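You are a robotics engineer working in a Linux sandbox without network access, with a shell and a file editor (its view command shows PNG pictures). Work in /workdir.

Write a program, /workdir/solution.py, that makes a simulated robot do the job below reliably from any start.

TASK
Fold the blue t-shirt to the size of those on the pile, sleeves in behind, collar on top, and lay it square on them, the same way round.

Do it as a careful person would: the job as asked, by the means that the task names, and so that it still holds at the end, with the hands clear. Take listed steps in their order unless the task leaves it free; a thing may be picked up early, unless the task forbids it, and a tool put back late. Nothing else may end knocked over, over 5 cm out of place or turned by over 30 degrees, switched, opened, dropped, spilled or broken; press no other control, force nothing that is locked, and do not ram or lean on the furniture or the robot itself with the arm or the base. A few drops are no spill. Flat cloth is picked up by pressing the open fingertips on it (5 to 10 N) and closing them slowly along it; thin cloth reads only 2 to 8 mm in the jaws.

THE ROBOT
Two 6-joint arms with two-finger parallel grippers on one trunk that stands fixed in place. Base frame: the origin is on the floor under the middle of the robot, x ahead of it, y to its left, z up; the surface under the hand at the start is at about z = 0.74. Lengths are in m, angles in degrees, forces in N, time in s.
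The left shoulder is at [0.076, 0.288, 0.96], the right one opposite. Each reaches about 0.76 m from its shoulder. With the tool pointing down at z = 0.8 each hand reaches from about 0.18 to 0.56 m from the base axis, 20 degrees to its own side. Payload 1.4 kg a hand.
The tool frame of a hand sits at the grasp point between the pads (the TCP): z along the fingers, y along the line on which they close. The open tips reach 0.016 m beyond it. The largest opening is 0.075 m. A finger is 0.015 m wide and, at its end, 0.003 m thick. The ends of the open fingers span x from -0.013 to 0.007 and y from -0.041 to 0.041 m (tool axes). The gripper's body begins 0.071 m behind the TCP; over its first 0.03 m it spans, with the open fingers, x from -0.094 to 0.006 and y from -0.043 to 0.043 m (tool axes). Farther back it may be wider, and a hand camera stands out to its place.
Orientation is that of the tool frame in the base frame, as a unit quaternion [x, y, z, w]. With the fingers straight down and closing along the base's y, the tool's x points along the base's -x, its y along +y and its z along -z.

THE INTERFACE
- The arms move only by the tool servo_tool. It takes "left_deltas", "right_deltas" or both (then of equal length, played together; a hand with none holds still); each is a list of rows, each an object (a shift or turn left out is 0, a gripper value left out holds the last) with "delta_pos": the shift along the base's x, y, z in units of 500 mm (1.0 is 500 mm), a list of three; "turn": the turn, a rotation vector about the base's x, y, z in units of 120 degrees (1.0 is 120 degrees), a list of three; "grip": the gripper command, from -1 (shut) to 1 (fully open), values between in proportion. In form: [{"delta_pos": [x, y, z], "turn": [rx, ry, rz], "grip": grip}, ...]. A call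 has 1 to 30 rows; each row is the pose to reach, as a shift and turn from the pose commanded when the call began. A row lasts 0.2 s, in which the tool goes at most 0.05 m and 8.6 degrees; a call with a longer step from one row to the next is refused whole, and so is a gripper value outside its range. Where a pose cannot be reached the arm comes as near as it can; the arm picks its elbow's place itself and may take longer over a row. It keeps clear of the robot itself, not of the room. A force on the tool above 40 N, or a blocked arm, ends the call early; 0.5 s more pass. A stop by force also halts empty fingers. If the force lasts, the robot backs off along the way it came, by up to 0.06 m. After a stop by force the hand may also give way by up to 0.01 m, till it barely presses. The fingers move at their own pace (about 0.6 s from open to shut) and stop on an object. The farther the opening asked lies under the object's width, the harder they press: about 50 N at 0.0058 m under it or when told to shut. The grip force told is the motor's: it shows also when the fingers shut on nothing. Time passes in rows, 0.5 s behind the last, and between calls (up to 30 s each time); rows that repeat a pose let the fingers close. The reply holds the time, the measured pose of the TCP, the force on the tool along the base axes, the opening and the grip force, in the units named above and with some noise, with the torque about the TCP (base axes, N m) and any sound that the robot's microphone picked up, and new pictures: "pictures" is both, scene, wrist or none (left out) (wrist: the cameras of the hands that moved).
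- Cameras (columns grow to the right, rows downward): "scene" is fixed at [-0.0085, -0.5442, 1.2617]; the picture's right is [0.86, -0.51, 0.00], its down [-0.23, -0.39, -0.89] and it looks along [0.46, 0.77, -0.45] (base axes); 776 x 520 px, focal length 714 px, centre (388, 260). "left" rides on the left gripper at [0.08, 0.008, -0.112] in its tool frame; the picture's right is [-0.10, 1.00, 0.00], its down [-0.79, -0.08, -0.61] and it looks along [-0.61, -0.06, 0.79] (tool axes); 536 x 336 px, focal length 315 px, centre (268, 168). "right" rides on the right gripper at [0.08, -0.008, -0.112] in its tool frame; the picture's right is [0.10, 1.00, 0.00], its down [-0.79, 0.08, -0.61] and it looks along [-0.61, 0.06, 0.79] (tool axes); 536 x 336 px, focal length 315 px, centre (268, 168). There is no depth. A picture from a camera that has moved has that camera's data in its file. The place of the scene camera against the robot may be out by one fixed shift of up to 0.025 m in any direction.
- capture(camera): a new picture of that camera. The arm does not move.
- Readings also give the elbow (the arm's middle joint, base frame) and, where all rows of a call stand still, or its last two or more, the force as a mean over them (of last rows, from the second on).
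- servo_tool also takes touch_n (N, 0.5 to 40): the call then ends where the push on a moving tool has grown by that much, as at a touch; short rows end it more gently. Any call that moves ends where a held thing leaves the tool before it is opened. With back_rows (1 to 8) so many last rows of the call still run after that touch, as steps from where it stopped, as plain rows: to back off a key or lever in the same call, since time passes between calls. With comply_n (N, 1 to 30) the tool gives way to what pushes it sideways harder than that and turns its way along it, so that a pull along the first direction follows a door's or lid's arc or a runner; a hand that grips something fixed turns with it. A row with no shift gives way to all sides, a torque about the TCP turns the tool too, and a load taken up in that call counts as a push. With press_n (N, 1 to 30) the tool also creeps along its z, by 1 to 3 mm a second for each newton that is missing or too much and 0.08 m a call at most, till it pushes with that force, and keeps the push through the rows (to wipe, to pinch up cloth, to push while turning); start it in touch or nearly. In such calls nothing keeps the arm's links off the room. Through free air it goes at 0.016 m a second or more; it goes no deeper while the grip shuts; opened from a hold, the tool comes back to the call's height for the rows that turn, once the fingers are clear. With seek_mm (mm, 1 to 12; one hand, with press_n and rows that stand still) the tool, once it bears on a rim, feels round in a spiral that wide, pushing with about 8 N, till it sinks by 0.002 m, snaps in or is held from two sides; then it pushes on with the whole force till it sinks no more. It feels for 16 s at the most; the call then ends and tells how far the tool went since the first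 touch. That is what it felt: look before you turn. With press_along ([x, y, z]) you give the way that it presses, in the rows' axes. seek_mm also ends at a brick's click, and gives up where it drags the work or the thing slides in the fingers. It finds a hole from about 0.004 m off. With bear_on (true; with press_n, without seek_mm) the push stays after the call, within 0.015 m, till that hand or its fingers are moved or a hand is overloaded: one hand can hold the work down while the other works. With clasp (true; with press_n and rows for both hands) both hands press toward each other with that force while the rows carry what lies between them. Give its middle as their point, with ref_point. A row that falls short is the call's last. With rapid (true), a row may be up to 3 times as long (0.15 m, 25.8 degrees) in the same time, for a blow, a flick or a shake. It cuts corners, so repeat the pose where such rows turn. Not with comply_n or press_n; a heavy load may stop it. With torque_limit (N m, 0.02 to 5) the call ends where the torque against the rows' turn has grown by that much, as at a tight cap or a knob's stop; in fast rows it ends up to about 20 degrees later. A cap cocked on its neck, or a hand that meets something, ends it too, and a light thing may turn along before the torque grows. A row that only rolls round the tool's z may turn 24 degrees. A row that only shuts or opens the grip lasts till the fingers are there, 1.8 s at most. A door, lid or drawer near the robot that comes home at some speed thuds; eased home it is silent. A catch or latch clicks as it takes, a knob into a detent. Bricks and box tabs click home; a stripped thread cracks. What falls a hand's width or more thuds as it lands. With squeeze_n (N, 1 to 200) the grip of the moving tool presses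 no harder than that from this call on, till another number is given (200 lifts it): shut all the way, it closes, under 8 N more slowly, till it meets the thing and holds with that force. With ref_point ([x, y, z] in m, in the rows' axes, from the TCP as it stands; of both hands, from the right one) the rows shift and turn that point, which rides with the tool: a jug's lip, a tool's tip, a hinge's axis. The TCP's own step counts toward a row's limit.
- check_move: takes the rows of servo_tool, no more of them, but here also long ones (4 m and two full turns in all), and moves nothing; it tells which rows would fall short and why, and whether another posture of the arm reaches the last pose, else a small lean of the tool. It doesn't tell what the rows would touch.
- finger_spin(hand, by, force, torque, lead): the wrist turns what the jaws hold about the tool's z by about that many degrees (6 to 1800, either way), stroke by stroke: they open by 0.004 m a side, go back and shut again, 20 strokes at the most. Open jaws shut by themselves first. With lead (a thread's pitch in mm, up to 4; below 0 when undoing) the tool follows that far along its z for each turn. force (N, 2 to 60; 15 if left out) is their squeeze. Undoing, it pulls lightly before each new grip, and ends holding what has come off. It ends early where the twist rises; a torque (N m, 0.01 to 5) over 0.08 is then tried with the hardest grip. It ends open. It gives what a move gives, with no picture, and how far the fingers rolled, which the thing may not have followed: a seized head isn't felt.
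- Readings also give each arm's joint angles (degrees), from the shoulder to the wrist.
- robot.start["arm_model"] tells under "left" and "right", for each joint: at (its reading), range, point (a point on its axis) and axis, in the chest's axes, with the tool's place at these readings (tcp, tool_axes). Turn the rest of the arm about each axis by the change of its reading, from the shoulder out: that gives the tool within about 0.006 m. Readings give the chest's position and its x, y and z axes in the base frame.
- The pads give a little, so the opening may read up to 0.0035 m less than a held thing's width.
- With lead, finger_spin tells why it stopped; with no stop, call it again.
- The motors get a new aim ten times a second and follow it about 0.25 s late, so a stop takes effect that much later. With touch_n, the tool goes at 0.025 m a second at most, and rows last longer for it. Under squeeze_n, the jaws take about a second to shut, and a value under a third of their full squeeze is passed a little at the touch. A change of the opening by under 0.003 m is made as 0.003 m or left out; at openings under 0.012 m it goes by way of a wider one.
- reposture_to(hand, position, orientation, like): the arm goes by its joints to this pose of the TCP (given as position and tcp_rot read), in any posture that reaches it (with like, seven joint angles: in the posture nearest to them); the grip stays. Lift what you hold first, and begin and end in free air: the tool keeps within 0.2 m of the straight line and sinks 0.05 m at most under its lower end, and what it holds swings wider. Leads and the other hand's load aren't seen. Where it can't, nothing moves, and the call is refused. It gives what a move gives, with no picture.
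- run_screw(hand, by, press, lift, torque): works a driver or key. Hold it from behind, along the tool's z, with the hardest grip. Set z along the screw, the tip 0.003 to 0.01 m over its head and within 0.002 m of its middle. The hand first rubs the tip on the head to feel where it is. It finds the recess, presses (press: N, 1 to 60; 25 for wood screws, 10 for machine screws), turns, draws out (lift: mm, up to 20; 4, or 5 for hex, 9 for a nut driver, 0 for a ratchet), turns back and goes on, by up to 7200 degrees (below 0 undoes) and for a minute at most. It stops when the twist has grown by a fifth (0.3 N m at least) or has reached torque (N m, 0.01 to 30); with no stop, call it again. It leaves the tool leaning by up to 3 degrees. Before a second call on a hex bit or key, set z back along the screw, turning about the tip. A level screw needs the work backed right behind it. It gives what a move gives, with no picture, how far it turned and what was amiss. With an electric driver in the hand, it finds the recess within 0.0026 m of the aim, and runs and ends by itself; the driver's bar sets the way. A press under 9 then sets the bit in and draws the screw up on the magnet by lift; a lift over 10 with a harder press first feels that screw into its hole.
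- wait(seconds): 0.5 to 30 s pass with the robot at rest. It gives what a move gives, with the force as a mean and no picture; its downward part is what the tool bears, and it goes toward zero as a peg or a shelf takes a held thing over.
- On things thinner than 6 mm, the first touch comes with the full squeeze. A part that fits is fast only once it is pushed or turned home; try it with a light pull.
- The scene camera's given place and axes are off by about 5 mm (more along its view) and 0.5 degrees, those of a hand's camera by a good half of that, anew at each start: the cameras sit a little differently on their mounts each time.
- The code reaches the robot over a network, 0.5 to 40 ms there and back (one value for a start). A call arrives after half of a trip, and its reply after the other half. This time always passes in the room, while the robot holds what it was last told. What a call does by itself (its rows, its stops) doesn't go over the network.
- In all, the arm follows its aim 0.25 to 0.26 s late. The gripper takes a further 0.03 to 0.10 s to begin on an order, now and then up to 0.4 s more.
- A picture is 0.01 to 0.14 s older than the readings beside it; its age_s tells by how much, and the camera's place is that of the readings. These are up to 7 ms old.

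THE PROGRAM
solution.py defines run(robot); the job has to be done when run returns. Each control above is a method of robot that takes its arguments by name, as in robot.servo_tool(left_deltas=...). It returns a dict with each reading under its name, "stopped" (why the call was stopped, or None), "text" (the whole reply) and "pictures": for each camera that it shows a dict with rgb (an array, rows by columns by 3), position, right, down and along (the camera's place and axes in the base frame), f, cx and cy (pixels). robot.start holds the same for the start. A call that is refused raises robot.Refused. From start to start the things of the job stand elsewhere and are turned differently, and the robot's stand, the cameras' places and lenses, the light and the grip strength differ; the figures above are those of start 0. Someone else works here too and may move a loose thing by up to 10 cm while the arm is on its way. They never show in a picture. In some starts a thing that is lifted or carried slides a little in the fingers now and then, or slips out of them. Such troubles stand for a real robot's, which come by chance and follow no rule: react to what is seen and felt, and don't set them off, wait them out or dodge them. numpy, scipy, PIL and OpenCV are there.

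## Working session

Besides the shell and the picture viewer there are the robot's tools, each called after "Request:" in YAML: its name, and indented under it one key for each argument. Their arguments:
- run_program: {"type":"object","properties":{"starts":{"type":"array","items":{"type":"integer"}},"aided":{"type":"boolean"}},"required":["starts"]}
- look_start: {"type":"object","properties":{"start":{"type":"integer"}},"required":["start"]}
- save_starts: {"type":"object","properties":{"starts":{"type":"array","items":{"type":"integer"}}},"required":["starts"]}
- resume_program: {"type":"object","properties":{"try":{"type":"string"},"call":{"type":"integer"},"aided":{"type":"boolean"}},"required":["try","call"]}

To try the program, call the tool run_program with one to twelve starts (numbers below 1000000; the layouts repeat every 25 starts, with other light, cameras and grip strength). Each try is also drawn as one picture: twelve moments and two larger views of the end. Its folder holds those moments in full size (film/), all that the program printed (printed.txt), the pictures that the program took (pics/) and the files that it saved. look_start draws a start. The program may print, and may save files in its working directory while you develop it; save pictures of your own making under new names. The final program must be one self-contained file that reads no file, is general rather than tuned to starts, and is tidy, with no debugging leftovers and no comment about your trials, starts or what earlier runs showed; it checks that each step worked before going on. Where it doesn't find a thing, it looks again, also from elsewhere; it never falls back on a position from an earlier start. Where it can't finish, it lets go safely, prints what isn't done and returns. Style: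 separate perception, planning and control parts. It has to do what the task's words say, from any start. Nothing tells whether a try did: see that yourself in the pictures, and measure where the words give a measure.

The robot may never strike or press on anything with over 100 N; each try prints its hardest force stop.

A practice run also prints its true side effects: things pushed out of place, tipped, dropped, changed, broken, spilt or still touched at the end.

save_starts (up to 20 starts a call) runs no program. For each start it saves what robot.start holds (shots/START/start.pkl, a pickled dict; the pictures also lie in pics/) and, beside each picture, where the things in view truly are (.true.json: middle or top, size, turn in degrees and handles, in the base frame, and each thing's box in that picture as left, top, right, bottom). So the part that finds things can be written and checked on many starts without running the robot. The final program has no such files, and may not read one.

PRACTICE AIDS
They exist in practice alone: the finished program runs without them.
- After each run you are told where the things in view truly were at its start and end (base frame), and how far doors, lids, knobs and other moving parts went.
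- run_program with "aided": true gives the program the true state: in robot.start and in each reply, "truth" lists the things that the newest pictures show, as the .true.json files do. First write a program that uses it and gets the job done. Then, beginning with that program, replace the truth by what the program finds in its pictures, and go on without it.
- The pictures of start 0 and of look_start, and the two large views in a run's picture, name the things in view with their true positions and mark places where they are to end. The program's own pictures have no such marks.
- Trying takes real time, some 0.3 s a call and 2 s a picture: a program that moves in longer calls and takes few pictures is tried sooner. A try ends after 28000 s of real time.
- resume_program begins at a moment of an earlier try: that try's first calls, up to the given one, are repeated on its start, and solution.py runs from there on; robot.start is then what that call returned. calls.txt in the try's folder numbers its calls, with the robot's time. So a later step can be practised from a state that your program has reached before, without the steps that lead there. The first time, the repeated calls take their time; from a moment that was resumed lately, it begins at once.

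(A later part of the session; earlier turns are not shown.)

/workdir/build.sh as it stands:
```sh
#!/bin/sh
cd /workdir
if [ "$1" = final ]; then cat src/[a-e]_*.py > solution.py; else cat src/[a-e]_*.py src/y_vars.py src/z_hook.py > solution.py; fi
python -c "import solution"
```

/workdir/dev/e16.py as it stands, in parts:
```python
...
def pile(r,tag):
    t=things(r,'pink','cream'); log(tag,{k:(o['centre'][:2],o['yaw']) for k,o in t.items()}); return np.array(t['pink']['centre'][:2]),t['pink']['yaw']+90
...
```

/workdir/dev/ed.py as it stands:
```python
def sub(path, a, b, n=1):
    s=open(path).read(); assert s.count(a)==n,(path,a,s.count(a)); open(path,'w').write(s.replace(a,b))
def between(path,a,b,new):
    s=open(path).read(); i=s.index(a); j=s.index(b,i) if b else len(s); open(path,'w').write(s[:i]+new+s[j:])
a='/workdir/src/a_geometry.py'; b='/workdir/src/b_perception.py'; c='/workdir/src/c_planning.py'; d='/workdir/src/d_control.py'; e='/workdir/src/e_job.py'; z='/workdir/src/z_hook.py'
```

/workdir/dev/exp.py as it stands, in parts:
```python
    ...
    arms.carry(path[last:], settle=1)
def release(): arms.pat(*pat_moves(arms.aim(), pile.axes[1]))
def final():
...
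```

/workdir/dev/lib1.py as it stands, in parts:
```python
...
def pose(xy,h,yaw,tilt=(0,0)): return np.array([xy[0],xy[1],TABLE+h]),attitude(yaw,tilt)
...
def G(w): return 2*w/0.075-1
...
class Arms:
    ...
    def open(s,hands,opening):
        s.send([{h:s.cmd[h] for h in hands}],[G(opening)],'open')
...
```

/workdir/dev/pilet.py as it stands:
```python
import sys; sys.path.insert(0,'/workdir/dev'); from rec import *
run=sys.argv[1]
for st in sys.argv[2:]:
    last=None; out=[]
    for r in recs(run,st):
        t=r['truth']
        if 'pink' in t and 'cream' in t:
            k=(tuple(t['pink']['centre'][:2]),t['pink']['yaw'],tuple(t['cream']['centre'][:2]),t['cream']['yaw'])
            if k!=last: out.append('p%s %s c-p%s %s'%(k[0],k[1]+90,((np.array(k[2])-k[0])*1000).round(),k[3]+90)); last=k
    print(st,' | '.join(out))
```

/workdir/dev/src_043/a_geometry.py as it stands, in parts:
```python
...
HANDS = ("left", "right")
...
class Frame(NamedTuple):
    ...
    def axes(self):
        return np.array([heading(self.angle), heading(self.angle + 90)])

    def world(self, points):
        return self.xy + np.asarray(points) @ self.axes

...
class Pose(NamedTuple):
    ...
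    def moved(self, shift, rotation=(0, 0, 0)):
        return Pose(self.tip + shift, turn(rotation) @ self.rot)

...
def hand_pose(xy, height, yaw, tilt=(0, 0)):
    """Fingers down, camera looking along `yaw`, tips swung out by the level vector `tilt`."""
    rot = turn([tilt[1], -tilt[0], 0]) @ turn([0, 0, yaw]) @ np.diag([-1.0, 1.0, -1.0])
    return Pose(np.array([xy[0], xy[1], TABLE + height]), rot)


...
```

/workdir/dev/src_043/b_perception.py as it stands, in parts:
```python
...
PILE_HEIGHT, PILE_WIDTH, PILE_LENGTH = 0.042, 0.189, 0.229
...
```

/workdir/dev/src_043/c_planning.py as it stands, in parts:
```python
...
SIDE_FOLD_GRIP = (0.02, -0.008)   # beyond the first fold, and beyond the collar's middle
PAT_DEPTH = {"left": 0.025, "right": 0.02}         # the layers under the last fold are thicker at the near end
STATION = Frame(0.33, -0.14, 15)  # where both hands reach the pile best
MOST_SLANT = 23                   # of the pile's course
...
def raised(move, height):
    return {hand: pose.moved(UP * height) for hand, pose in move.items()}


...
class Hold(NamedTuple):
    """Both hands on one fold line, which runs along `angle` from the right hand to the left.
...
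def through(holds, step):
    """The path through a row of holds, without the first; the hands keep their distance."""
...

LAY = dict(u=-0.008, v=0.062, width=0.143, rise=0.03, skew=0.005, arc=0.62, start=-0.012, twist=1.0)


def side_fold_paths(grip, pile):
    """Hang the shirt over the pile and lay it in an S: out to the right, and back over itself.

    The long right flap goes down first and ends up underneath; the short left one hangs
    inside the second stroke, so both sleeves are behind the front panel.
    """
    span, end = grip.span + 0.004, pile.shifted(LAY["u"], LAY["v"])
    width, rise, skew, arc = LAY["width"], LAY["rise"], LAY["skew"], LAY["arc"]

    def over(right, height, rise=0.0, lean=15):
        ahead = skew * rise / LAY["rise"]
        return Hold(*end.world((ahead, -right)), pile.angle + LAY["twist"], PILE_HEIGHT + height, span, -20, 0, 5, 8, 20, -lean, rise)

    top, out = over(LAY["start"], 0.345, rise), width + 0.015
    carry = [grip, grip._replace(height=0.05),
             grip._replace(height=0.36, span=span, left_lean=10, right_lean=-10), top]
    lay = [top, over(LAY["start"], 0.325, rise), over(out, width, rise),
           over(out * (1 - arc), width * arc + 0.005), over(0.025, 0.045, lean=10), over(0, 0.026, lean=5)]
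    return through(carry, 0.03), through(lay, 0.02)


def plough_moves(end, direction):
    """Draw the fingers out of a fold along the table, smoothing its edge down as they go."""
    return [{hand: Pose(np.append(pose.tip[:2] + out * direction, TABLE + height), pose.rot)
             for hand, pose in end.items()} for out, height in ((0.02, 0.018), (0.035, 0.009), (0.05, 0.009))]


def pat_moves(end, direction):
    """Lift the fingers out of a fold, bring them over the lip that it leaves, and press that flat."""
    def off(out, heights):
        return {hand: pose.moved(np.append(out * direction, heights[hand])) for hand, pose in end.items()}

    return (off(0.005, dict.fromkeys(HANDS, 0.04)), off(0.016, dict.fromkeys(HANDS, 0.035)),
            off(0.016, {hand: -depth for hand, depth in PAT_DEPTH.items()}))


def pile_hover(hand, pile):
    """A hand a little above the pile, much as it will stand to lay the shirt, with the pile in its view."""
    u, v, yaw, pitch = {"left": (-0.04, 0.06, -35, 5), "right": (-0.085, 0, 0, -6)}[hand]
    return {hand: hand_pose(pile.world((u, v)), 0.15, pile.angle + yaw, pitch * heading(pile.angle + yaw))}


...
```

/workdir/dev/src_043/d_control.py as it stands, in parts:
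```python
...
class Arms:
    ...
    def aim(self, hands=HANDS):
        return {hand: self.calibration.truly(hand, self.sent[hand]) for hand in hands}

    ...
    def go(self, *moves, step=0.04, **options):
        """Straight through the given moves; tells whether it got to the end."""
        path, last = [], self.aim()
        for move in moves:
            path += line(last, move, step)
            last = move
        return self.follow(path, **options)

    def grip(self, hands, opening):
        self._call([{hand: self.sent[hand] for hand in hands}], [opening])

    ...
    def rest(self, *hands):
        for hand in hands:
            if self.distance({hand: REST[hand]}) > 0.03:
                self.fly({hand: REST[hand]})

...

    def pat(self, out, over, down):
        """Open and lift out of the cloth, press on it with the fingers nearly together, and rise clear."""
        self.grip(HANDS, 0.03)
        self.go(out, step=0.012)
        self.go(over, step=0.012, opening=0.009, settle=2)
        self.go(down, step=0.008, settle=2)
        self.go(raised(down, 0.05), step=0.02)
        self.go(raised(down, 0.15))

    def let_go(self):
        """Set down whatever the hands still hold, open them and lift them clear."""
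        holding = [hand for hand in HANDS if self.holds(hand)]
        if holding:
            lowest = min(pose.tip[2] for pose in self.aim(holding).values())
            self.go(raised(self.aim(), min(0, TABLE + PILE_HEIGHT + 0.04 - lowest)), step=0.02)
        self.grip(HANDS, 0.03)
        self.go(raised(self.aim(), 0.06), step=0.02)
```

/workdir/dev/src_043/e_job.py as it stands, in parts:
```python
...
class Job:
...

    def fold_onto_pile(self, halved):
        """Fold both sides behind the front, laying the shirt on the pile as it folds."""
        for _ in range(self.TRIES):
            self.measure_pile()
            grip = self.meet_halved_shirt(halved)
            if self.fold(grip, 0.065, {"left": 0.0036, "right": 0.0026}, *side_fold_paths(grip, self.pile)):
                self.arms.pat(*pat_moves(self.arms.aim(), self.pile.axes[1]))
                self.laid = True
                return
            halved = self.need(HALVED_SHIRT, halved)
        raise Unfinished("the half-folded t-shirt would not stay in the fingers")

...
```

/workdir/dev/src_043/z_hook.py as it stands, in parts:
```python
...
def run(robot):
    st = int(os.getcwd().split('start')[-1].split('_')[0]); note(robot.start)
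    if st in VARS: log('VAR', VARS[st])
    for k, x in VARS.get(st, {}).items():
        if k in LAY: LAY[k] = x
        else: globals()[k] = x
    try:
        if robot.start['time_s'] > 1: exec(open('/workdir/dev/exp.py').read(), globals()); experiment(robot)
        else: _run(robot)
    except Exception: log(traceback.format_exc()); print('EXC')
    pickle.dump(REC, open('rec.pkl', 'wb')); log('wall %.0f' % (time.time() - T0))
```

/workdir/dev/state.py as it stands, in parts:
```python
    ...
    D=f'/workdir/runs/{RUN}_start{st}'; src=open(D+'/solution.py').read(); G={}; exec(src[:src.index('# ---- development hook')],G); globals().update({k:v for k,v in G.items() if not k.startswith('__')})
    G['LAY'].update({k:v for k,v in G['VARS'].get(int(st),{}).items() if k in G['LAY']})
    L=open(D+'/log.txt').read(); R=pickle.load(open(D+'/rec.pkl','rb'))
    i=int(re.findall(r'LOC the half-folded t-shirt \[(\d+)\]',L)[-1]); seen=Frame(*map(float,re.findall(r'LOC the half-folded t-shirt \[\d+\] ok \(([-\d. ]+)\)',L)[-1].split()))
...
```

View /workdir/v/a.png

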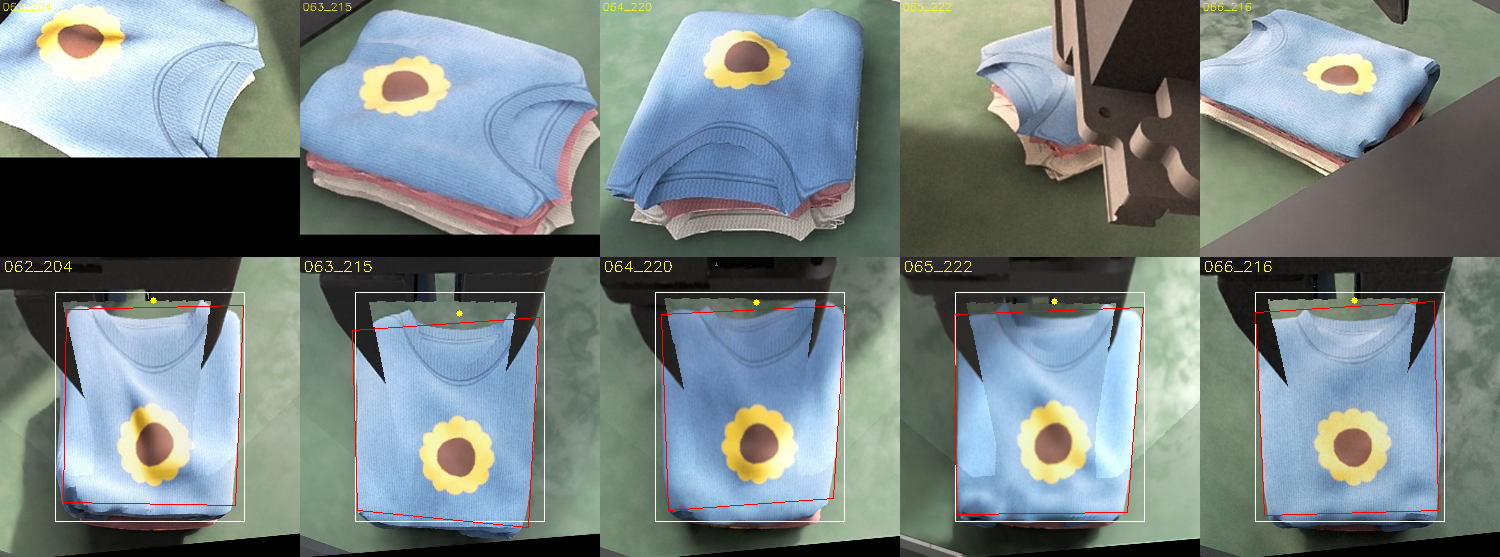

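```bash
cd /workdir; cat > /tmp/e3.py <<'EOF'
exec(open('/workdir/dev/ed.py').read())
between(c, 'LAY = dict(', 'def plough_moves', '''def side_fold_paths(grip, pile):
    """Hang the shirt over the pile and lay it in an S: out to the right, and back over itself.

    The long right flap goes down first, is drawn straight and ends up underneath; the short
    left one hangs inside the second stroke, so both sleeves are behind the front panel.
    """
    span = grip.span + 0.004

    def over(v, height, rise, lean):
        xy = pile.world((S_LAY_AT + rise / 6, v))         # a raised near end swings the cloth back
        return Hold(*xy, pile.angle, PILE_HEIGHT + height, span, -20, 0, 5, 8, 20, -lean, rise)

    lay = [over(*point) for point in S_LAY]
    carry = [grip, grip._replace(height=0.05),
             grip._replace(height=0.36, span=span, left_lean=10, right_lean=-10), lay[0]]
    return through(carry, 0.03), through(lay, 0.02)


''')
between(c, 'def pat_moves', 'def pile_hover', '''def lip_moves(end, direction):
    """Where the fingers rise out of a fold, and where they then press the lip that it leaves."""
    return ({hand: pose.moved(np.append(0.005 * direction, 0.04)) for hand, pose in end.items()},
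            {hand: pose.moved(np.append(0.016 * direction, -LIP_DEPTH[hand])) for hand, pose in end.items()})


def smoothing_moves(pile):
    """Where the right hand presses the folded shirt flat, each with the opening of its fingers."""
    return [({"right": hand_pose(pile.world((u, v)), PILE_HEIGHT + height, pile.angle + yaw)}, opening)
            for u, v, height, yaw, opening in SMOOTHING]


''')
sub(c, '''PAT_DEPTH = {"left": 0.025, "right": 0.02}         # the layers under the last fold are thicker at the near end
''', '''# The hands' way over the pile: u of their middle; then v, height, the right hand's rise and its lean.
S_LAY_AT = -0.012
S_LAY = [(0.095, 0.345, 0.03, 15), (0.085, 0.31, 0.03, 15), (0.005, 0.225, 0.03, 15), (-0.1, 0.195, 0.03, 15),
         (-0.118, 0.155, 0.03, 15), (0.003, 0.098, 0, 15), (0.037, 0.045, 0, 10), (0.062, 0.026, 0, 5)]
LIP_DEPTH = {"left": 0.025, "right": 0.02}        # the layers are thicker at the near end
# Where both folds cross, and where the sleeves overlap: u, v, height, yaw and opening.
SMOOTHING = [(-0.095, -0.06, 0.012, -90, 0.02), (-0.018, 0.008, 0.008, -60, 0.015)]
''')
between(d, '    def pat(self', '    def let_go(self)', '''    def lift_out(self, move):
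        self.grip(HANDS, 0.03)
        self.go(move, step=0.012)

    def pat(self, move, opening):
        """Press lightly on the cloth from above, which sets its folds."""
        self.go(raised(move, 0.06), opening=opening, settle=2)
        self.go(move, step=0.008, settle=2)
        self.go(raised(move, 0.06), step=0.02)

''')
sub(e, '''                self.arms.pat(*pat_moves(self.arms.aim(), self.pile.axes[1]))
                self.laid = True
''', '''                self.laid = True
                self.smooth()
''')
sub(e, '''    def fold_onto_pile(self, halved):''', '''    def smooth(self):
        """Let go of the last fold and pat the shirt flat."""
        out, lip = lip_moves(self.arms.aim(), self.pile.axes[1])
        self.arms.lift_out(out)
        self.arms.pat(lip, 0.009)
        self.arms.go(raised(lip, 0.15))
        self.arms.rest("left")
        for move, opening in smoothing_moves(self.pile):
            self.arms.pat(move, opening)

    def fold_onto_pile(self, halved):''')
sub(z, '''        if k in LAY: LAY[k] = x
        else: globals()[k] = x''', '''        globals()[k] = x''')
x='/workdir/dev/exp.py'
sub(x,"def release(): arms.pat(*pat_moves(arms.aim(), pile.axes[1]))","def release(): job.smooth()")
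sub('/workdir/dev/state.py',"    G['LAY'].update({k:v for k,v in G['VARS'].get(int(st),{}).items() if k in G['LAY']})\n","    G.update(G['VARS'].get(int(st),{}))\n")
EOF
python /tmp/e3.py; ./build.sh; python dev/fake.py 13 15 7 3 2>&1 | cut -c1-200; CAL=6 python dev/fake.py 13 15 2>&1 | cut -c1-200;  CAL=-6 python dev/fake.py 13 15 2>&1 | cut -c1-200
```

```text
/workdir/dev/fake.py:21: RuntimeWarning: invalid value encountered in arccos
  R.lean[(tag,h)]=max(R.lean.get((tag,h),0),np.degrees(np.arccos(-r[2,2])))
Done: the t-shirt lies folded on the pile.
13 62 calls [ 0.427 -0.385  1.   ] [ 0.42  0.   50.  ] [ 0.33  -0.144 15.   ]
    lean {'in_half.fold.carryr': 59, 'onto_pile.fold.carryl': 48}
Done: the t-shirt lies folded on the pile.
15 62 calls [ 0.327 -0.535  1.   ] [ 0.42 -0.05 50.  ] [ 0.33  -0.196 15.   ]
    lean {'in_half.fold.carryr': 53, 'onto_pile.fold.carryl': 58}
Done: the t-shirt lies folded on the pile.
7 62 calls [ 0.377 -0.485  1.   ] [ 0.42  0.   50.  ] [ 0.33  -0.144 15.   ]
    lean {'in_half.fold.carryr': 59, 'onto_pile.fold.carryl': 48}
Done: the t-shirt lies folded on the pile.
3 62 calls [ 0.377 -0.335  1.   ] [ 0.42  0.   50.  ] [ 0.33  -0.144 15.   ]
    lean {'meet_shirt.approach.flyr': 46, 'find.overhead.flyr': 46, 'in_half.fold.carryr': 59, 'onto_pile.fold.carryl': 48}
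Done: the t-shirt lies folded on the pile.
13 62 calls [ 0.427 -0.385  1.   ] [ 0.42  0.   50.  ] [ 0.33  -0.144 15.   ]
    lean {'in_half.fold.carryr': 65, 'onto_pile.fold.carryl': 54}
    (13, 'fold_shirt.fold_in_half.plough', 'left') [-57.  29. 122.  17.  13. -17.] 0.304 [0.17 0.09 0.85]
    (14, 'fold_shirt.fold_in_half.plough', 'left') [-57.  24. 120.  23.  13. -17.] 0.31 [0.17 0.09 0.88]
    (41, 'fold_onto_pile.smooth.pat', 'right') [ 51.   8. 139.  18.  -1.  36.] 0.237 [ 0.11 -0.12  0.9 ]
Done: the t-shirt lies folded on the pile.
15 62 calls [ 0.327 -0.535  1.   ] [ 0.42 -0.05 50.  ] [ 0.33  -0.196 15.   ]
    lean {'in_half.fold.carryr': 58, 'onto_pile.fold.carryl': 64}
    (13, 'fold_shirt.fold_in_half.plough', 'left') [-61.  36. 109.  23.  13. -21.] 0.348 [0.17 0.04 0.85]
    (14, 'fold_shirt.fold_in_half.plough', 'left') [-61.  32. 108.  29.  13. -21.] 0.353 [0.17 0.04 0.88]
    (41, 'fold_onto_pile.smooth.pat', 'right') [ 43.   0. 148.  17.   1.  28.] 0.202 [ 0.12 -0.17  0.9 ]
Done: the t-shirt lies folded on the pile.
13 62 calls [ 0.427 -0.385  1.   ] [ 0.42  0.   50.  ] [ 0.33  -0.144 15.   ]
    lean {'in_half.fold.carryr': 59}
Done: the t-shirt lies folded on the pile.
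15 62 calls [ 0.327 -0.535  1.   ] [ 0.42 -0.05 50.  ] [ 0.33  -0.196 15.   ]
    lean {'in_half.fold.carryr': 53, 'onto_pile.fold.carryl': 56}
```

Request:
run_program:
  starts: [202,205,206,208,210,211,212,217,218,219,221,223]
  aided: true

```text
start 202: the program ran to its end; ended at 181 s after 81 calls; force stops 0; side effects: none; picture: runs/067_start202/film.png
truly, at the start (base frame, m): blue t-shirt middle [0.449, 0.069, 0.742], its own corners (two of the hem, then the upper outer ends) [[0.212, 0.228, 0.742], [0.223, -0.104, 0.742], [0.572, -0.179, 0.743], [0.556, 0.325, 0.743]], the middle of its top edge [0.652, 0.076, 0.742], 100% lying open; folded pink t-shirt middle [0.327, -0.385, 0.771], turned -89.0 degrees; yellow beech leaf middle [0.367, 0.47, 0.753], turned -90.0 degrees; folded cream t-shirt middle [0.337, -0.381, 0.75], turned -91.0 degrees; leaf rest middle [0.324, 0.47, 0.746], turned -90.0 degrees; press lid middle [0.452, 0.47, 0.758], turned -90.0 degrees
truly, at the end (base frame, m): blue t-shirt middle [0.32, -0.376, 0.792], its own corners (two of the hem, then the upper outer ends) [[0.405, -0.361, 0.783], [0.413, -0.383, 0.783], [0.344, -0.32, 0.783], [0.318, -0.412, 0.791]], the middle of its top edge [0.437, -0.38, 0.783], 29% lying open; folded pink t-shirt middle [0.336, -0.377, 0.771], turned -88.0 degrees; folded cream t-shirt middle [0.346, -0.377, 0.75], turned -90.0 degrees
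Done: the t-shirt lies folded on the pile.

start 205: the program ran to its end; ended at 179 s after 81 calls; force stops 0; side effects: none; picture: runs/067_start205/film.png
truly, at the start (base frame, m): blue t-shirt middle [0.42, 0.041, 0.742], its own corners (two of the hem, then the upper outer ends) [[0.194, 0.215, 0.742], [0.183, -0.117, 0.742], [0.526, -0.215, 0.743], [0.543, 0.289, 0.743]], the middle of its top edge [0.623, 0.034, 0.742], 100% lying open; folded pink t-shirt middle [0.327, -0.385, 0.771], turned -89.0 degrees; folded cream t-shirt middle [0.337, -0.381, 0.75], turned -91.0 degrees; yellow beech leaf middle [0.367, 0.47, 0.753], turned -90.0 degrees; leaf rest middle [0.324, 0.47, 0.746], turned -90.0 degrees; press lid middle [0.452, 0.47, 0.758], turned -90.0 degrees
truly, at the end (base frame, m): blue t-shirt middle [0.315, -0.375, 0.792], its own corners (two of the hem, then the upper outer ends) [[0.41, -0.342, 0.783], [0.401, -0.37, 0.783], [0.341, -0.307, 0.783], [0.325, -0.418, 0.791]], the middle of its top edge [0.432, -0.384, 0.784], 27% lying open; red oak leaf middle [0.282, 0.47, 0.753], turned -90.0 degrees; leaf rest middle [0.324, 0.47, 0.746], turned -90.0 degrees
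Done: the t-shirt lies folded on the pile.

start 206: the program ran to its end; ended at 176 s after 82 calls; force stops 0; side effects: none; picture: runs/067_start206/film.png
truly, at the start (base frame, m): blue t-shirt middle [0.478, 0.039, 0.742], its own corners (two of the hem, then the upper outer ends) [[0.271, 0.236, 0.742], [0.226, -0.094, 0.742], [0.557, -0.226, 0.743], [0.626, 0.274, 0.743]], the middle of its top edge [0.679, 0.012, 0.742], 100% lying open; red oak leaf middle [0.332, 0.47, 0.753], turned -90.0 degrees; folded pink t-shirt middle [0.377, -0.385, 0.771], turned -89.0 degrees; leaf rest middle [0.375, 0.47, 0.746], turned -90.0 degrees; yellow beech leaf middle [0.417, 0.47, 0.753], turned -90.0 degrees; folded cream t-shirt middle [0.387, -0.381, 0.75], turned -91.0 degrees; green salal leaf middle [0.247, 0.47, 0.753], turned -90.0 degrees; press lid middle [0.502, 0.47, 0.758], turned -90.0 degrees
truly, at the end (base frame, m): blue t-shirt middle [0.354, -0.377, 0.792], its own corners (two of the hem, then the upper outer ends) [[0.45, -0.354, 0.783], [0.43, -0.373, 0.783], [0.364, -0.318, 0.783], [0.375, -0.409, 0.792]], the middle of its top edge [0.473, -0.388, 0.783], 29% lying open; green salal leaf middle [0.247, 0.47, 0.753], turned -90.0 degrees; red oak leaf middle [0.332, 0.47, 0.753], turned -90.0 degrees; leaf rest middle [0.375, 0.47, 0.746], turned -90.0 degrees; yellow beech leaf middle [0.417, 0.47, 0.753], turned -90.0 degrees; press lid middle [0.502, 0.47, 0.758], turned -90.0 degrees
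Done: the t-shirt lies folded on the pile.

start 208: the program ran to its end; ended at 169 s after 81 calls; force stops 0; side effects: none; picture: runs/067_start208/film.png
truly, at the start (base frame, m): blue t-shirt middle [0.45, 0.031, 0.742], its own corners (two of the hem, then the upper outer ends) [[0.192, 0.153, 0.742], [0.252, -0.174, 0.742], [0.608, -0.196, 0.743], [0.517, 0.3, 0.743]], the middle of its top edge [0.65, 0.068, 0.742], 100% lying open; folded pink t-shirt middle [0.377, -0.435, 0.771], turned -89.0 degrees; folded cream t-shirt middle [0.387, -0.43, 0.75], turned -91.0 degrees; red oak leaf middle [0.332, 0.42, 0.753], turned -90.0 degrees; leaf rest middle [0.374, 0.42, 0.746], turned -90.0 degrees; yellow beech leaf middle [0.417, 0.42, 0.753], turned -90.0 degrees
truly, at the end (base frame, m): blue t-shirt middle [0.376, -0.423, 0.792], its own corners (two of the hem, then the upper outer ends) [[0.459, -0.405, 0.783], [0.469, -0.42, 0.783], [0.401, -0.36, 0.783], [0.383, -0.466, 0.791]], the middle of its top edge [0.494, -0.426, 0.786], 29% lying open; folded pink t-shirt middle [0.384, -0.427, 0.771], turned -88.0 degrees; folded cream t-shirt middle [0.397, -0.426, 0.75], turned -89.0 degrees
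Done: the t-shirt lies folded on the pile.

start 210: the program ran to its end; ended at 171 s after 82 calls; force stops 0; side effects: none; picture: runs/067_start210/film.png
truly, at the start (base frame, m): blue t-shirt middle [0.473, 0.036, 0.742], its own corners (two of the hem, then the upper outer ends) [[0.22, 0.167, 0.742], [0.268, -0.162, 0.742], [0.623, -0.197, 0.743], [0.55, 0.302, 0.743]], the middle of its top edge [0.674, 0.066, 0.742], 100% lying open; folded pink t-shirt middle [0.327, -0.385, 0.771], turned -89.0 degrees; folded cream t-shirt middle [0.337, -0.381, 0.75], turned -91.0 degrees; red oak leaf middle [0.282, 0.47, 0.753], turned -90.0 degrees; yellow beech leaf middle [0.367, 0.47, 0.753], turned -90.0 degrees; leaf rest middle [0.324, 0.47, 0.746], turned -90.0 degrees; green salal leaf middle [0.197, 0.47, 0.753], turned -90.0 degrees; press lid middle [0.452, 0.47, 0.758], turned -90.0 degrees
truly, at the end (base frame, m): blue t-shirt middle [0.312, -0.378, 0.792], its own corners (two of the hem, then the upper outer ends) [[0.409, -0.352, 0.783], [0.379, -0.364, 0.783], [0.325, -0.318, 0.783], [0.327, -0.417, 0.791]], the middle of its top edge [0.432, -0.386, 0.783], 28% lying open; folded pink t-shirt middle [0.337, -0.377, 0.771], turned -88.0 degrees; folded cream t-shirt middle [0.347, -0.378, 0.75], turned -90.0 degrees; red oak leaf middle [0.282, 0.47, 0.753], turned -90.0 degrees; green salal leaf middle [0.197, 0.47, 0.753], turned -90.0 degrees; leaf rest middle [0.324, 0.47, 0.746], turned -90.0 degrees; yellow beech leaf middle [0.367, 0.47, 0.753], turned -90.0 degrees
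Done: the t-shirt lies folded on the pile.

start 211: the program ran to its end; ended at 179 s after 81 calls; force stops 0; side effects: none; picture: runs/067_start211/film.png
truly, at the start (base frame, m): blue t-shirt middle [0.501, -0.017, 0.742], its own corners (two of the hem, then the upper outer ends) [[0.248, 0.114, 0.742], [0.296, -0.215, 0.742], [0.651, -0.25, 0.743], [0.578, 0.249, 0.743]], the middle of its top edge [0.702, 0.012, 0.742], 100% lying open; folded pink t-shirt middle [0.377, -0.435, 0.771], turned -89.0 degrees; folded cream t-shirt middle [0.387, -0.431, 0.75], turned -91.0 degrees; red oak leaf middle [0.332, 0.42, 0.753], turned -90.0 degrees; green salal leaf middle [0.247, 0.42, 0.753], turned -90.0 degrees; leaf rest middle [0.375, 0.42, 0.746], turned -90.0 degrees; yellow beech leaf middle [0.417, 0.42, 0.753], turned -90.0 degrees; press lid middle [0.502, 0.42, 0.758], turned -90.0 degrees
truly, at the end (base frame, m): blue t-shirt middle [0.371, -0.424, 0.792], its own corners (two of the hem, then the upper outer ends) [[0.454, -0.411, 0.783], [0.461, -0.434, 0.783], [0.407, -0.367, 0.783], [0.38, -0.47, 0.791]], the middle of its top edge [0.489, -0.423, 0.783], 29% lying open; green salal leaf middle [0.247, 0.42, 0.753], turned -90.0 degrees; red oak leaf middle [0.332, 0.42, 0.753], turned -90.0 degrees; leaf rest middle [0.375, 0.42, 0.746], turned -90.0 degrees; folded cream t-shirt middle [0.397, -0.427, 0.75], turned -89.0 degrees; yellow beech leaf middle [0.417, 0.42, 0.753], turned -90.0 degrees; press lid middle [0.502, 0.42, 0.758], turned -90.0 degrees; press base middle [0.382, 0.63, 0.769], turned -90.0 degrees; wing nut middle [0.497, 0.585, 0.75], turned -90.0 degrees
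Done: the t-shirt lies folded on the pile.

start 212: the program ran to its end; ended at 175 s after 82 calls; force stops 0; side effects: none; picture: runs/067_start212/film.png
truly, at the start (base frame, m): blue t-shirt middle [0.417, -0.05, 0.742], its own corners (two of the hem, then the upper outer ends) [[0.173, 0.097, 0.742], [0.2, -0.235, 0.742], [0.552, -0.293, 0.743], [0.511, 0.21, 0.743]], the middle of its top edge [0.619, -0.034, 0.742], 100% lying open; red oak leaf middle [0.282, 0.42, 0.753], turned -90.0 degrees; folded pink t-shirt middle [0.327, -0.435, 0.771], turned -89.0 degrees; yellow beech leaf middle [0.367, 0.42, 0.753], turned -90.0 degrees; leaf rest middle [0.324, 0.42, 0.746], turned -90.0 degrees; folded cream t-shirt middle [0.337, -0.431, 0.75], turned -91.0 degrees; green salal leaf middle [0.197, 0.42, 0.753], turned -90.0 degrees; press lid middle [0.452, 0.42, 0.758], turned -90.0 degrees
truly, at the end (base frame, m): blue t-shirt middle [0.318, -0.422, 0.792], its own corners (two of the hem, then the upper outer ends) [[0.412, -0.399, 0.783], [0.398, -0.415, 0.783], [0.345, -0.362, 0.783], [0.326, -0.465, 0.791]], the middle of its top edge [0.437, -0.427, 0.783], 29% lying open; red oak leaf middle [0.282, 0.42, 0.753], turned -90.0 degrees; green salal leaf middle [0.197, 0.42, 0.753], turned -90.0 degrees; leaf rest middle [0.324, 0.42, 0.746], turned -90.0 degrees; yellow beech leaf middle [0.367, 0.42, 0.753], turned -90.0 degrees; press lid middle [0.452, 0.42, 0.758], turned -90.0 degrees; press base middle [0.332, 0.63, 0.769], turned -90.0 degrees; wing nut middle [0.447, 0.585, 0.75], turned -90.0 degrees
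Done: the t-shirt lies folded on the pile.

start 217: the program ran to its end; ended at 176 s after 81 calls; force stops 0; side effects: none; picture: runs/067_start217/film.png
truly, at the start (base frame, m): blue t-shirt middle [0.495, -0.076, 0.742], its own corners (two of the hem, then the upper outer ends) [[0.231, 0.032, 0.742], [0.309, -0.291, 0.742], [0.665, -0.294, 0.743], [0.548, 0.197, 0.743]], the middle of its top edge [0.692, -0.028, 0.742], 100% lying open; folded pink t-shirt middle [0.377, -0.485, 0.771], turned -89.0 degrees; folded cream t-shirt middle [0.387, -0.481, 0.75], turned -91.0 degrees; red oak leaf middle [0.332, 0.37, 0.753], turned -90.0 degrees; leaf rest middle [0.375, 0.37, 0.746], turned -90.0 degrees; yellow beech leaf middle [0.417, 0.37, 0.753], turned -90.0 degrees; press lid middle [0.502, 0.37, 0.758], turned -90.0 degrees
truly, at the end (base frame, m): blue t-shirt middle [0.364, -0.475, 0.792], its own corners (two of the hem, then the upper outer ends) [[0.452, -0.461, 0.783], [0.44, -0.472, 0.784], [0.391, -0.409, 0.782], [0.382, -0.516, 0.791]], the middle of its top edge [0.486, -0.484, 0.783], 27% lying open; folded pink t-shirt middle [0.386, -0.481, 0.771], turned -89.0 degrees; folded cream t-shirt middle [0.395, -0.481, 0.75], turned -90.0 degrees
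Done: the t-shirt lies folded on the pile.

start 218: the program ran to its end; ended at 190 s after 83 calls; force stops 0; side effects: none; picture: runs/067_start218/film.png
truly, at the start (base frame, m): blue t-shirt middle [0.444, -0.001, 0.742], its own corners (two of the hem, then the upper outer ends) [[0.187, 0.124, 0.742], [0.244, -0.204, 0.742], [0.6, -0.23, 0.743], [0.514, 0.267, 0.743]], the middle of its top edge [0.644, 0.034, 0.742], 100% lying open; folded pink t-shirt middle [0.377, -0.385, 0.771], turned -89.0 degrees; folded cream t-shirt middle [0.387, -0.38, 0.75], turned -91.0 degrees; green salal leaf middle [0.247, 0.47, 0.753], turned -90.0 degrees; leaf rest middle [0.374, 0.47, 0.746], turned -90.0 degrees; press lid middle [0.502, 0.47, 0.758], turned -90.0 degrees
truly, at the end (base frame, m): blue t-shirt middle [0.371, -0.375, 0.794], its own corners (two of the hem, then the upper outer ends) [[0.468, -0.348, 0.783], [0.462, -0.366, 0.783], [0.392, -0.314, 0.783], [0.375, -0.418, 0.793]], the middle of its top edge [0.487, -0.381, 0.783], 27% lying open; folded pink t-shirt middle [0.382, -0.379, 0.771], turned -89.0 degrees; folded cream t-shirt middle [0.393, -0.379, 0.75], turned -90.0 degrees
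Done: the t-shirt lies folded on the pile.

start 219: the program ran to its end; ended at 180 s after 82 calls; force stops 0; side effects: none; picture: runs/067_start219/film.png
truly, at the start (base frame, m): blue t-shirt middle [0.451, -0.012, 0.742], its own corners (two of the hem, then the upper outer ends) [[0.2, 0.122, 0.742], [0.244, -0.208, 0.742], [0.598, -0.247, 0.743], [0.531, 0.253, 0.743]], the middle of its top edge [0.652, 0.015, 0.742], 100% lying open; red oak leaf middle [0.332, 0.37, 0.753], turned -90.0 degrees; leaf rest middle [0.375, 0.37, 0.746], turned -90.0 degrees; folded pink t-shirt middle [0.377, -0.485, 0.771], turned -89.0 degrees; yellow beech leaf middle [0.417, 0.37, 0.753], turned -90.0 degrees; folded cream t-shirt middle [0.387, -0.481, 0.75], turned -91.0 degrees; press lid middle [0.502, 0.37, 0.758], turned -90.0 degrees
truly, at the end (base frame, m): blue t-shirt middle [0.382, -0.478, 0.793], its own corners (two of the hem, then the upper outer ends) [[0.459, -0.462, 0.783], [0.475, -0.485, 0.783], [0.423, -0.421, 0.782], [0.382, -0.52, 0.792]], the middle of its top edge [0.498, -0.481, 0.783], 28% lying open; folded pink t-shirt middle [0.395, -0.479, 0.771], turned -89.0 degrees; folded cream t-shirt middle [0.406, -0.479, 0.75], turned -89.0 degrees
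Done: the t-shirt lies folded on the pile.

start 221: the program ran to its end; ended at 176 s after 81 calls; force stops 0; side effects: none; picture: runs/067_start221/film.png
truly, at the start (base frame, m): blue t-shirt middle [0.451, -0.008, 0.742], its own corners (two of the hem, then the upper outer ends) [[0.229, 0.17, 0.742], [0.211, -0.162, 0.742], [0.553, -0.266, 0.743], [0.579, 0.238, 0.743]], the middle of its top edge [0.654, -0.019, 0.742], 100% lying open; red oak leaf middle [0.282, 0.42, 0.753], turned -90.0 degrees; yellow beech leaf middle [0.367, 0.42, 0.753], turned -90.0 degrees; leaf rest middle [0.324, 0.42, 0.746], turned -90.0 degrees; green salal leaf middle [0.197, 0.42, 0.753], turned -90.0 degrees; folded pink t-shirt middle [0.327, -0.435, 0.771], turned -89.0 degrees; press lid middle [0.452, 0.42, 0.758], turned -90.0 degrees; folded cream t-shirt middle [0.337, -0.431, 0.75], turned -91.0 degrees
truly, at the end (base frame, m): blue t-shirt middle [0.318, -0.43, 0.792], its own corners (two of the hem, then the upper outer ends) [[0.418, -0.401, 0.783], [0.392, -0.424, 0.783], [0.345, -0.374, 0.783], [0.328, -0.469, 0.791]], the middle of its top edge [0.436, -0.434, 0.783], 28% lying open; red oak leaf middle [0.282, 0.42, 0.753], turned -90.0 degrees; green salal leaf middle [0.197, 0.42, 0.753], turned -90.0 degrees; leaf rest middle [0.324, 0.42, 0.746], turned -90.0 degrees; folded cream t-shirt middle [0.349, -0.431, 0.75], turned -89.0 degrees; yellow beech leaf middle [0.367, 0.42, 0.753], turned -90.0 degrees; press lid middle [0.452, 0.42, 0.758], turned -90.0 degrees; press base middle [0.332, 0.63, 0.769], turned -90.0 degrees
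Done: the t-shirt lies folded on the pile.

start 223: the program ran to its end; ended at 185 s after 88 calls; force stops 1, the hardest at 40 N; side effects: tee pile was pushed out of place; picture: runs/067_start223/film.png
truly, at the start (base frame, m): blue t-shirt middle [0.439, 0.028, 0.742], its own corners (two of the hem, then the upper outer ends) [[0.173, 0.131, 0.742], [0.256, -0.191, 0.742], [0.613, -0.188, 0.743], [0.487, 0.301, 0.743]], the middle of its top edge [0.635, 0.078, 0.742], 100% lying open; yellow beech leaf middle [0.367, 0.42, 0.753], turned -90.0 degrees; red oak leaf middle [0.282, 0.42, 0.753], turned -90.0 degrees; leaf rest middle [0.324, 0.42, 0.746], turned -90.0 degrees; press lid middle [0.452, 0.42, 0.758], turned -90.0 degrees; folded pink t-shirt middle [0.327, -0.435, 0.771], turned -89.0 degrees; folded cream t-shirt middle [0.337, -0.431, 0.75], turned -91.0 degrees
truly, at the end (base frame, m): blue t-shirt middle [0.315, -0.424, 0.792], its own corners (two of the hem, then the upper outer ends) [[0.41, -0.416, 0.783], [0.397, -0.441, 0.783], [0.348, -0.369, 0.783], [0.318, -0.466, 0.791]], the middle of its top edge [0.432, -0.45, 0.783], 29% lying open; folded pink t-shirt middle [0.338, -0.417, 0.771], turned -96.0 degrees; red oak leaf middle [0.282, 0.42, 0.753], turned -90.0 degrees; folded cream t-shirt middle [0.362, -0.366, 0.75], turned -82.0 degrees; green salal leaf middle [0.197, 0.42, 0.753], turned -90.0 degrees; leaf rest middle [0.324, 0.42, 0.746], turned -90.0 degrees; yellow beech leaf middle [0.367, 0.42, 0.753], turned -90.0 degrees; press lid middle [0.452, 0.42, 0.758], turned -90.0 degrees; press base middle [0.332, 0.63, 0.769], turned -90.0 degrees; wing nut middle [0.447, 0.585,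 0.75], turned -90.0 degrees
Done: the t-shirt lies folded on the pile.
```

```bash
cd /workdir; cp -r src dev/src_067; python dev/fx.py 067; cp v/a.png v/b.png; grep -H '>>' runs/067*/log.txt | grep -v 'row 7.*held thing' | cut -c1-220 | sort | uniq -c | sort -rn | head -30; grep -c NONE runs/067*/log.txt | grep -v ':0'
```

```text
067_208 -107,94 -101,-90 92,94 110,-79 neck 110,0 top 29 mid 10 tips [68, -38] over [14 -0 4 -4] err -3,-1 0 
067_210 -113,97 -130,-88 87,89 90,-90 neck 95,-11 top 28 mid 10 tips [60, -39] over [-18 17 4 -4] err -1,-1 -0 
067_221 -111,93 -126,-87 86,91 90,-95 neck 98,-6 top 31 mid 10 tips [57, -38] over [-18 14 4 -1] err -4,-1 -0 
067_211 -112,93 -115,-84 97,88 103,-89 neck 104,2 top 25 mid 10 tips [60, -42] over [-3 5 4 -4] err -5,-1 -0 
067_212 -112,95 -118,-86 89,93 98,-89 neck 103,-4 top 28 mid 10 tips [63, -39] over [-6 8 4 -4] err -3,-2 0 
067_205 -110,92 -112,-81 87,89 97,-85 neck 98,-6 top 29 mid 10 tips [74, -36] over [ -9 8 -1 -10] err 0,2 -0 
067_217 -112,96 -126,-81 89,91 98,-84 neck 99,-3 top 26 mid 10 tips [72, -34] over [-18 11 4 -7] err -4,0 -1 
067_206 -112,91 -129,-84 81,95 90,-88 neck 95,-9 top 31 mid 10 tips [62, -30] over [-21 14 4 -1] err 0,1 0 
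067_202 -114,96 -109,-86 88,89 98,-94 neck 102,-6 top 35 mid 10 tips [56, -34] over [-6 5 7 -1] err -6,-2 0 
067_219 -120,78 -105,-78 90,84 101,-94 neck 103,-4 top 33 mid 11 tips [58, -41] over [-0 5 -1 1] err -4,-1 -1 
067_223 -113,99 -121,-83 88,90 99,-88 neck 100,-7 top 30 mid 10 tips [63, -37] over [-18 8 10 -7] err -3,-1 0 
067_218 -100,97 -112,-63 89,92 94,-92 neck 105,-4 top 37 mid 12 tips [64, -40] over [-12 -3 1 -4] err -1,3 0 
      1 runs/067_start223/log.txt:  >> stopped in row 21 (right hand): the force on the tool passed its limit at 40 N (the readings are from after the stop); the commanded pose is now the measured one
      1 runs/067_start219/log.txt:  >> left hand out of reach, approached as far as the arm can: row 6 (row 6: the arm would meet the robot's body; short by 0.009 m and 0.0 degrees)
      1 runs/067_start212/log.txt:  >> left hand out of reach, approached as far as the arm can: row 6 (row 6: the arm would meet the robot's body; short by 0.011 m and 0.0 degrees)
      1 runs/067_start210/log.txt:  >> stopped in row 2 (right hand): the held thing left the tool; the commanded pose is now the measured one
runs/067_start206/log.txt:1
runs/067_start218/log.txt:2
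```

View /workdir/v/a.png

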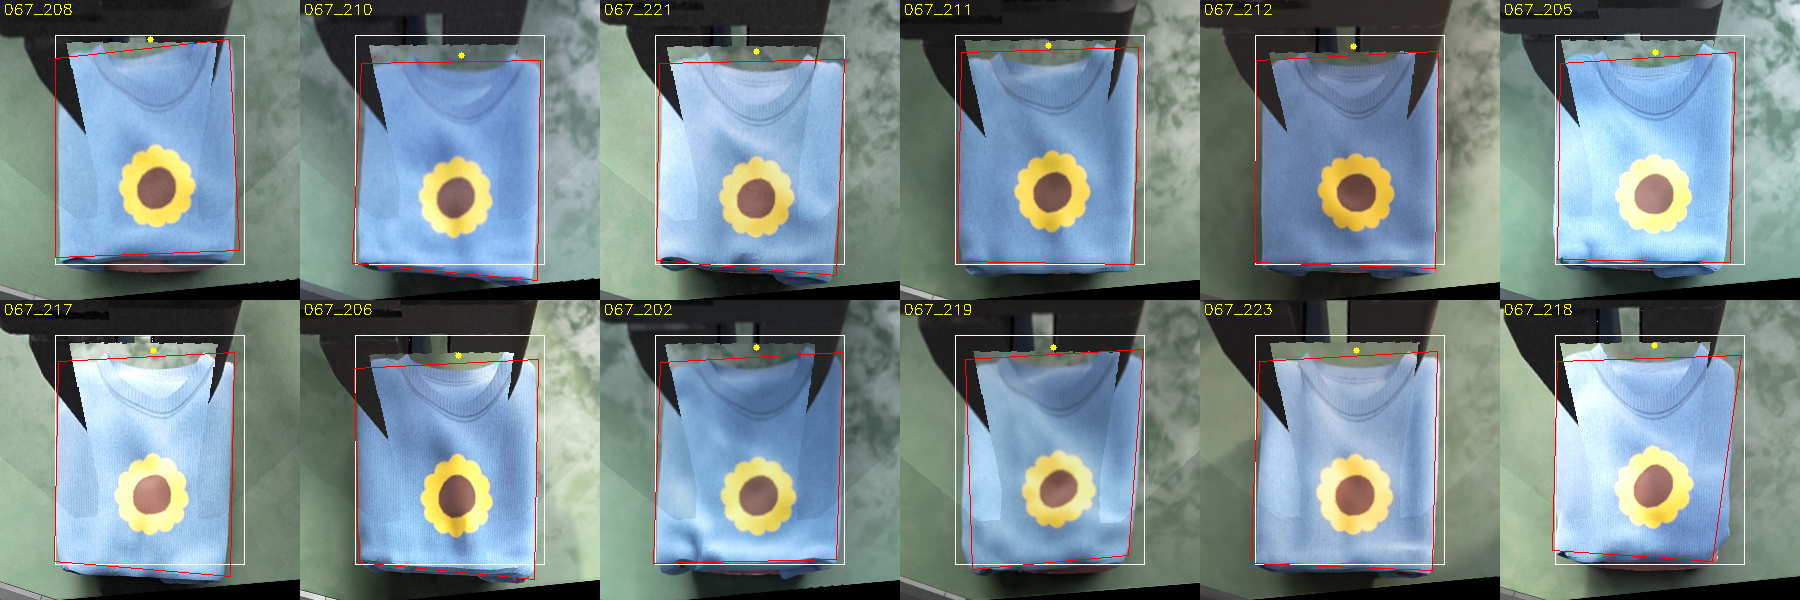

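```bash
cd /workdir; sed -n '/OVER/,$p' runs/067_start223/log.txt | cut -c1-220; python dev/pilet.py 067 223; tail -22 runs/067_start223/calls.txt; grep -h 'slide_pile.push |' runs/067*/log.txt runs/043*/log.txt | grep return | awk 'NR%4==3' | cut -c1-120 | head -30
```

```text
OVER [15, 16, 17] [-18.5   8.5  10.5  -7.5] pile (0.3338 -0.1479 16.2) true [0.336, -0.146, 0.771]
#55 t=154 return_pile.rest.fly | l [270. 321. 239.] e[-0. 1. -1.] 0.3d Fz -1.3 gap 0.0746 0N
#56 t=159 slide_pile.push.fly | r [301. -15. 123.] e[ 2. -2. 3.] 0.8d Fz 0.6 gap 0.0749 0N
#57 t=160 return_pile.slide_pile.push | r [301. -13. 34.] e[2. 1. 4.] 0.8d Fz 0.3 gap 0.0749 0N
#58 t=161 return_pile.slide_pile.push | r [300. -13. 14.] e[1. 1. 3.] 0.7d Fz 0.7 gap 0.0749 0N
#59 t=166 return_pile.slide_pile.push | r [ 345. -234. 16.] e[0. 0. 0.] 0.0d Fz 0.7 gap 0.0749 0N
  >> stopped in row 21 (right hand): the force on the tool passed its limit at 40 N (the readings are from after the stop); the commanded pose is now the measured one
#60 t=167 return_pile.slide_pile.push | r [ 337. -211. 162.] e[-1. -1. -5.] 0.5d Fz -3.1 gap 0.0749 0N
#61 t=169 spot_pile.overhead.fly | r [ 338. -342. 210.] e[1. 0. 1.] 0.2d Fz 0.3 gap 0.0749 0N
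PACKET [18] (0.3525 -0.3503 -2.1) true [0.356, -0.336, 0.771]
#62 t=172 slide_pile.push.fly | r [ 361. -214. 123.] e[-1. -2. 3.] 0.6d Fz 1.6 gap 0.0749 0N
#63 t=173 return_pile.slide_pile.push | r [ 364. -212. 32.] e[ 3. -0. 2.] 0.7d Fz 1.9 gap 0.0749 0N
#64 t=174 return_pile.slide_pile.push | r [ 364. -214. 15.] e[ 3. -2. 4.] 0.7d Fz 2.8 gap 0.0749 0N
#65 t=178 return_pile.slide_pile.push | r [ 365. -321. 23.] e[40. 17. 13.] 8.0d Fz 7.8 gap 0.0746 0N
#66 t=179 return_pile.slide_pile.push | r [ 323. -314. 158.] e[-3. -0. -3.] 0.7d Fz -2.5 gap 0.0749 0N
#67 t=182 spot_pile.overhead.fly | r [ 361. -430. 208.] e[-0. -0. -2.] 0.5d Fz -0.8 gap 0.0749 0N
PACKET [19] (0.3275 -0.4301 -0.6) true [0.338, -0.417, 0.771]
#68 t=186 rest.fly | r [ 271. -321. 239.] e[ 1. -1. -1.] 0.8d Fz 1.0 gap 0.0749 0N
wall 911
223 p(0.327, -0.435) 1.0 c-p[10.  4.] -1.0 | p(0.336, -0.146) 16.0 c-p[   1. -285.] -1.0 | p(0.336, -0.146) 16.0 c-p[11.  3.] 15.0 | p(0.356, -0.336) 6.0 c-p[14. 27.] 13.0 | p(0.338, -0.417) -6.0 c-p[24. 51.] 8.0
67 143.4 s capture
68 144.5 s servo_tool
69 144.6 s capture
70 146.9 s servo_tool
71 150.4 s servo_tool
72 150.4 s capture
73 154.0 s servo_tool
74 158.6 s servo_tool
75 159.7 s servo_tool
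76 160.8 s servo_tool
77 165.5 s servo_tool
78 167.0 s servo_tool
79 169.3 s servo_tool
80 169.4 s capture
81 172.0 s servo_tool
82 173.1 s servo_tool
83 174.2 s servo_tool
84 177.8 s servo_tool
85 179.3 s servo_tool
86 181.6 s servo_tool
87 181.6 s capture
88 185.5 s servo_tool
#59 t=173 return_pile.slide_pile.push | r [ 320. -282. 9.] e[ 2. 6. -2.] 1.1d Fz -2.6 gap 0.0750 0N
#59 t=172 return_pile.slide_pile.push | r [ 323. -285. 10.] e[ 3. 6. -1.] 1.5d Fz -0.5 gap 0.0746 0N
#60 t=168 return_pile.slide_pile.push | r [ 369. -283. 4.] e[-3. 4. -7.] 0.3d Fz -1.2 gap 0.0749 0N
#59 t=161 return_pile.slide_pile.push | r [ 371. -332. 9.] e[-1. 5. -2.] 1.4d Fz 0.4 gap 0.0746 0N
#60 t=164 return_pile.slide_pile.push | r [ 324. -285. 8.] e[-1. 6. -3.] 0.7d Fz -3.6 gap 0.0751 0N
#59 t=171 return_pile.slide_pile.push | r [ 373. -334. 9.] e[-1. 5. -2.] 1.1d Fz 0.9 gap 0.0749 0N
#60 t=167 return_pile.slide_pile.push | r [ 317. -331. 6.] e[-3. 2. -5.] 0.6d Fz -1.7 gap 0.0748 0N
#59 t=169 return_pile.slide_pile.push | r [ 375. -386. 10.] e[-0. 4. -1.] 0.9d Fz 0.5 gap 0.0750 0N
#60 t=183 return_pile.slide_pile.push | r [ 374. -285. 9.] e[ 0. 6. -2.] 1.3d Fz -0.5 gap 0.0746 0N
#60 t=172 return_pile.slide_pile.push | r [ 372. -387. 8.] e[-3. 3. -3.] 0.5d Fz 0.6 gap 0.0750 0N
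#59 t=168 return_pile.slide_pile.push | r [ 323. -338. 10.] e[ 1. 5. -1.] 1.0d Fz -0.9 gap 0.0750 0N
#59 t=166 return_pile.slide_pile.push | r [ 345. -234. 16.] e[0. 0. 0.] 0.0d Fz 0.7 gap 0.0749 0N
#65 t=178 return_pile.slide_pile.push | r [ 365. -321. 23.] e[40. 17. 13.] 8.0d Fz 7.8 gap 0.0746 0N
#54 t=160 return_pile.slide_pile.push | r [ 322. -384. 8.] e[-1. 4. -3.] 1.1d Fz -1.2 gap 0.0751 0N
#52 t=153 return_pile.slide_pile.push | r [ 371. -285. 9.] e[ 1. 6. -2.] 1.3d Fz -1.1 gap 0.0746 0N
#53 t=158 return_pile.slide_pile.push | r [ 372. -240. 8.] e[ 0. 5. -3.] 1.2d Fz -0.4 gap 0.0750 0N
#52 t=163 return_pile.slide_pile.push | r [ 323. -327. 10.] e[ 2. 6. -1.] 1.2d Fz -1.0 gap 0.0750 0N
#53 t=158 return_pile.slide_pile.push | r [ 374. -388. 9.] e[-2. 5. -2.] 0.7d Fz 0.8 gap 0.0750 0N
#55 t=151 return_pile.slide_pile.push | r [ 375. -231. 8.] e[-1. 2. -3.] 1.2d Fz 2.0 gap 0.0748 0N
#52 t=154 return_pile.slide_pile.push | r [ 420. -282. 11.] e[ 1. 6. -0.] 1.5d Fz -0.3 gap 0.0749 0N
#54 t=155 return_pile.slide_pile.push | r [ 420. -280. 14.] e[4. 9. 3.] 1.8d Fz 1.5 gap 0.0751 0N
#53 t=159 return_pile.slide_pile.push | r [ 316. -436. 7.] e[-6. 2. -4.] 0.9d Fz 1.0 gap 0.0750 0N
#52 t=150 return_pile.slide_pile.push | r [ 323. -226. 9.] e[ 2. 7. -2.] 1.3d Fz -0.1 gap 0.0751 0N
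#54 t=164 return_pile.slide_pile.push | r [ 320. -390. 6.] e[-0. 2. -5.] 0.7d Fz -0.9 gap 0.0748 0N
#52 t=153 return_pile.slide_pile.push | r [ 379. -342. 10.] e[ 0. 6. -1.] 1.5d Fz 0.8 gap 0.0749 0N
```

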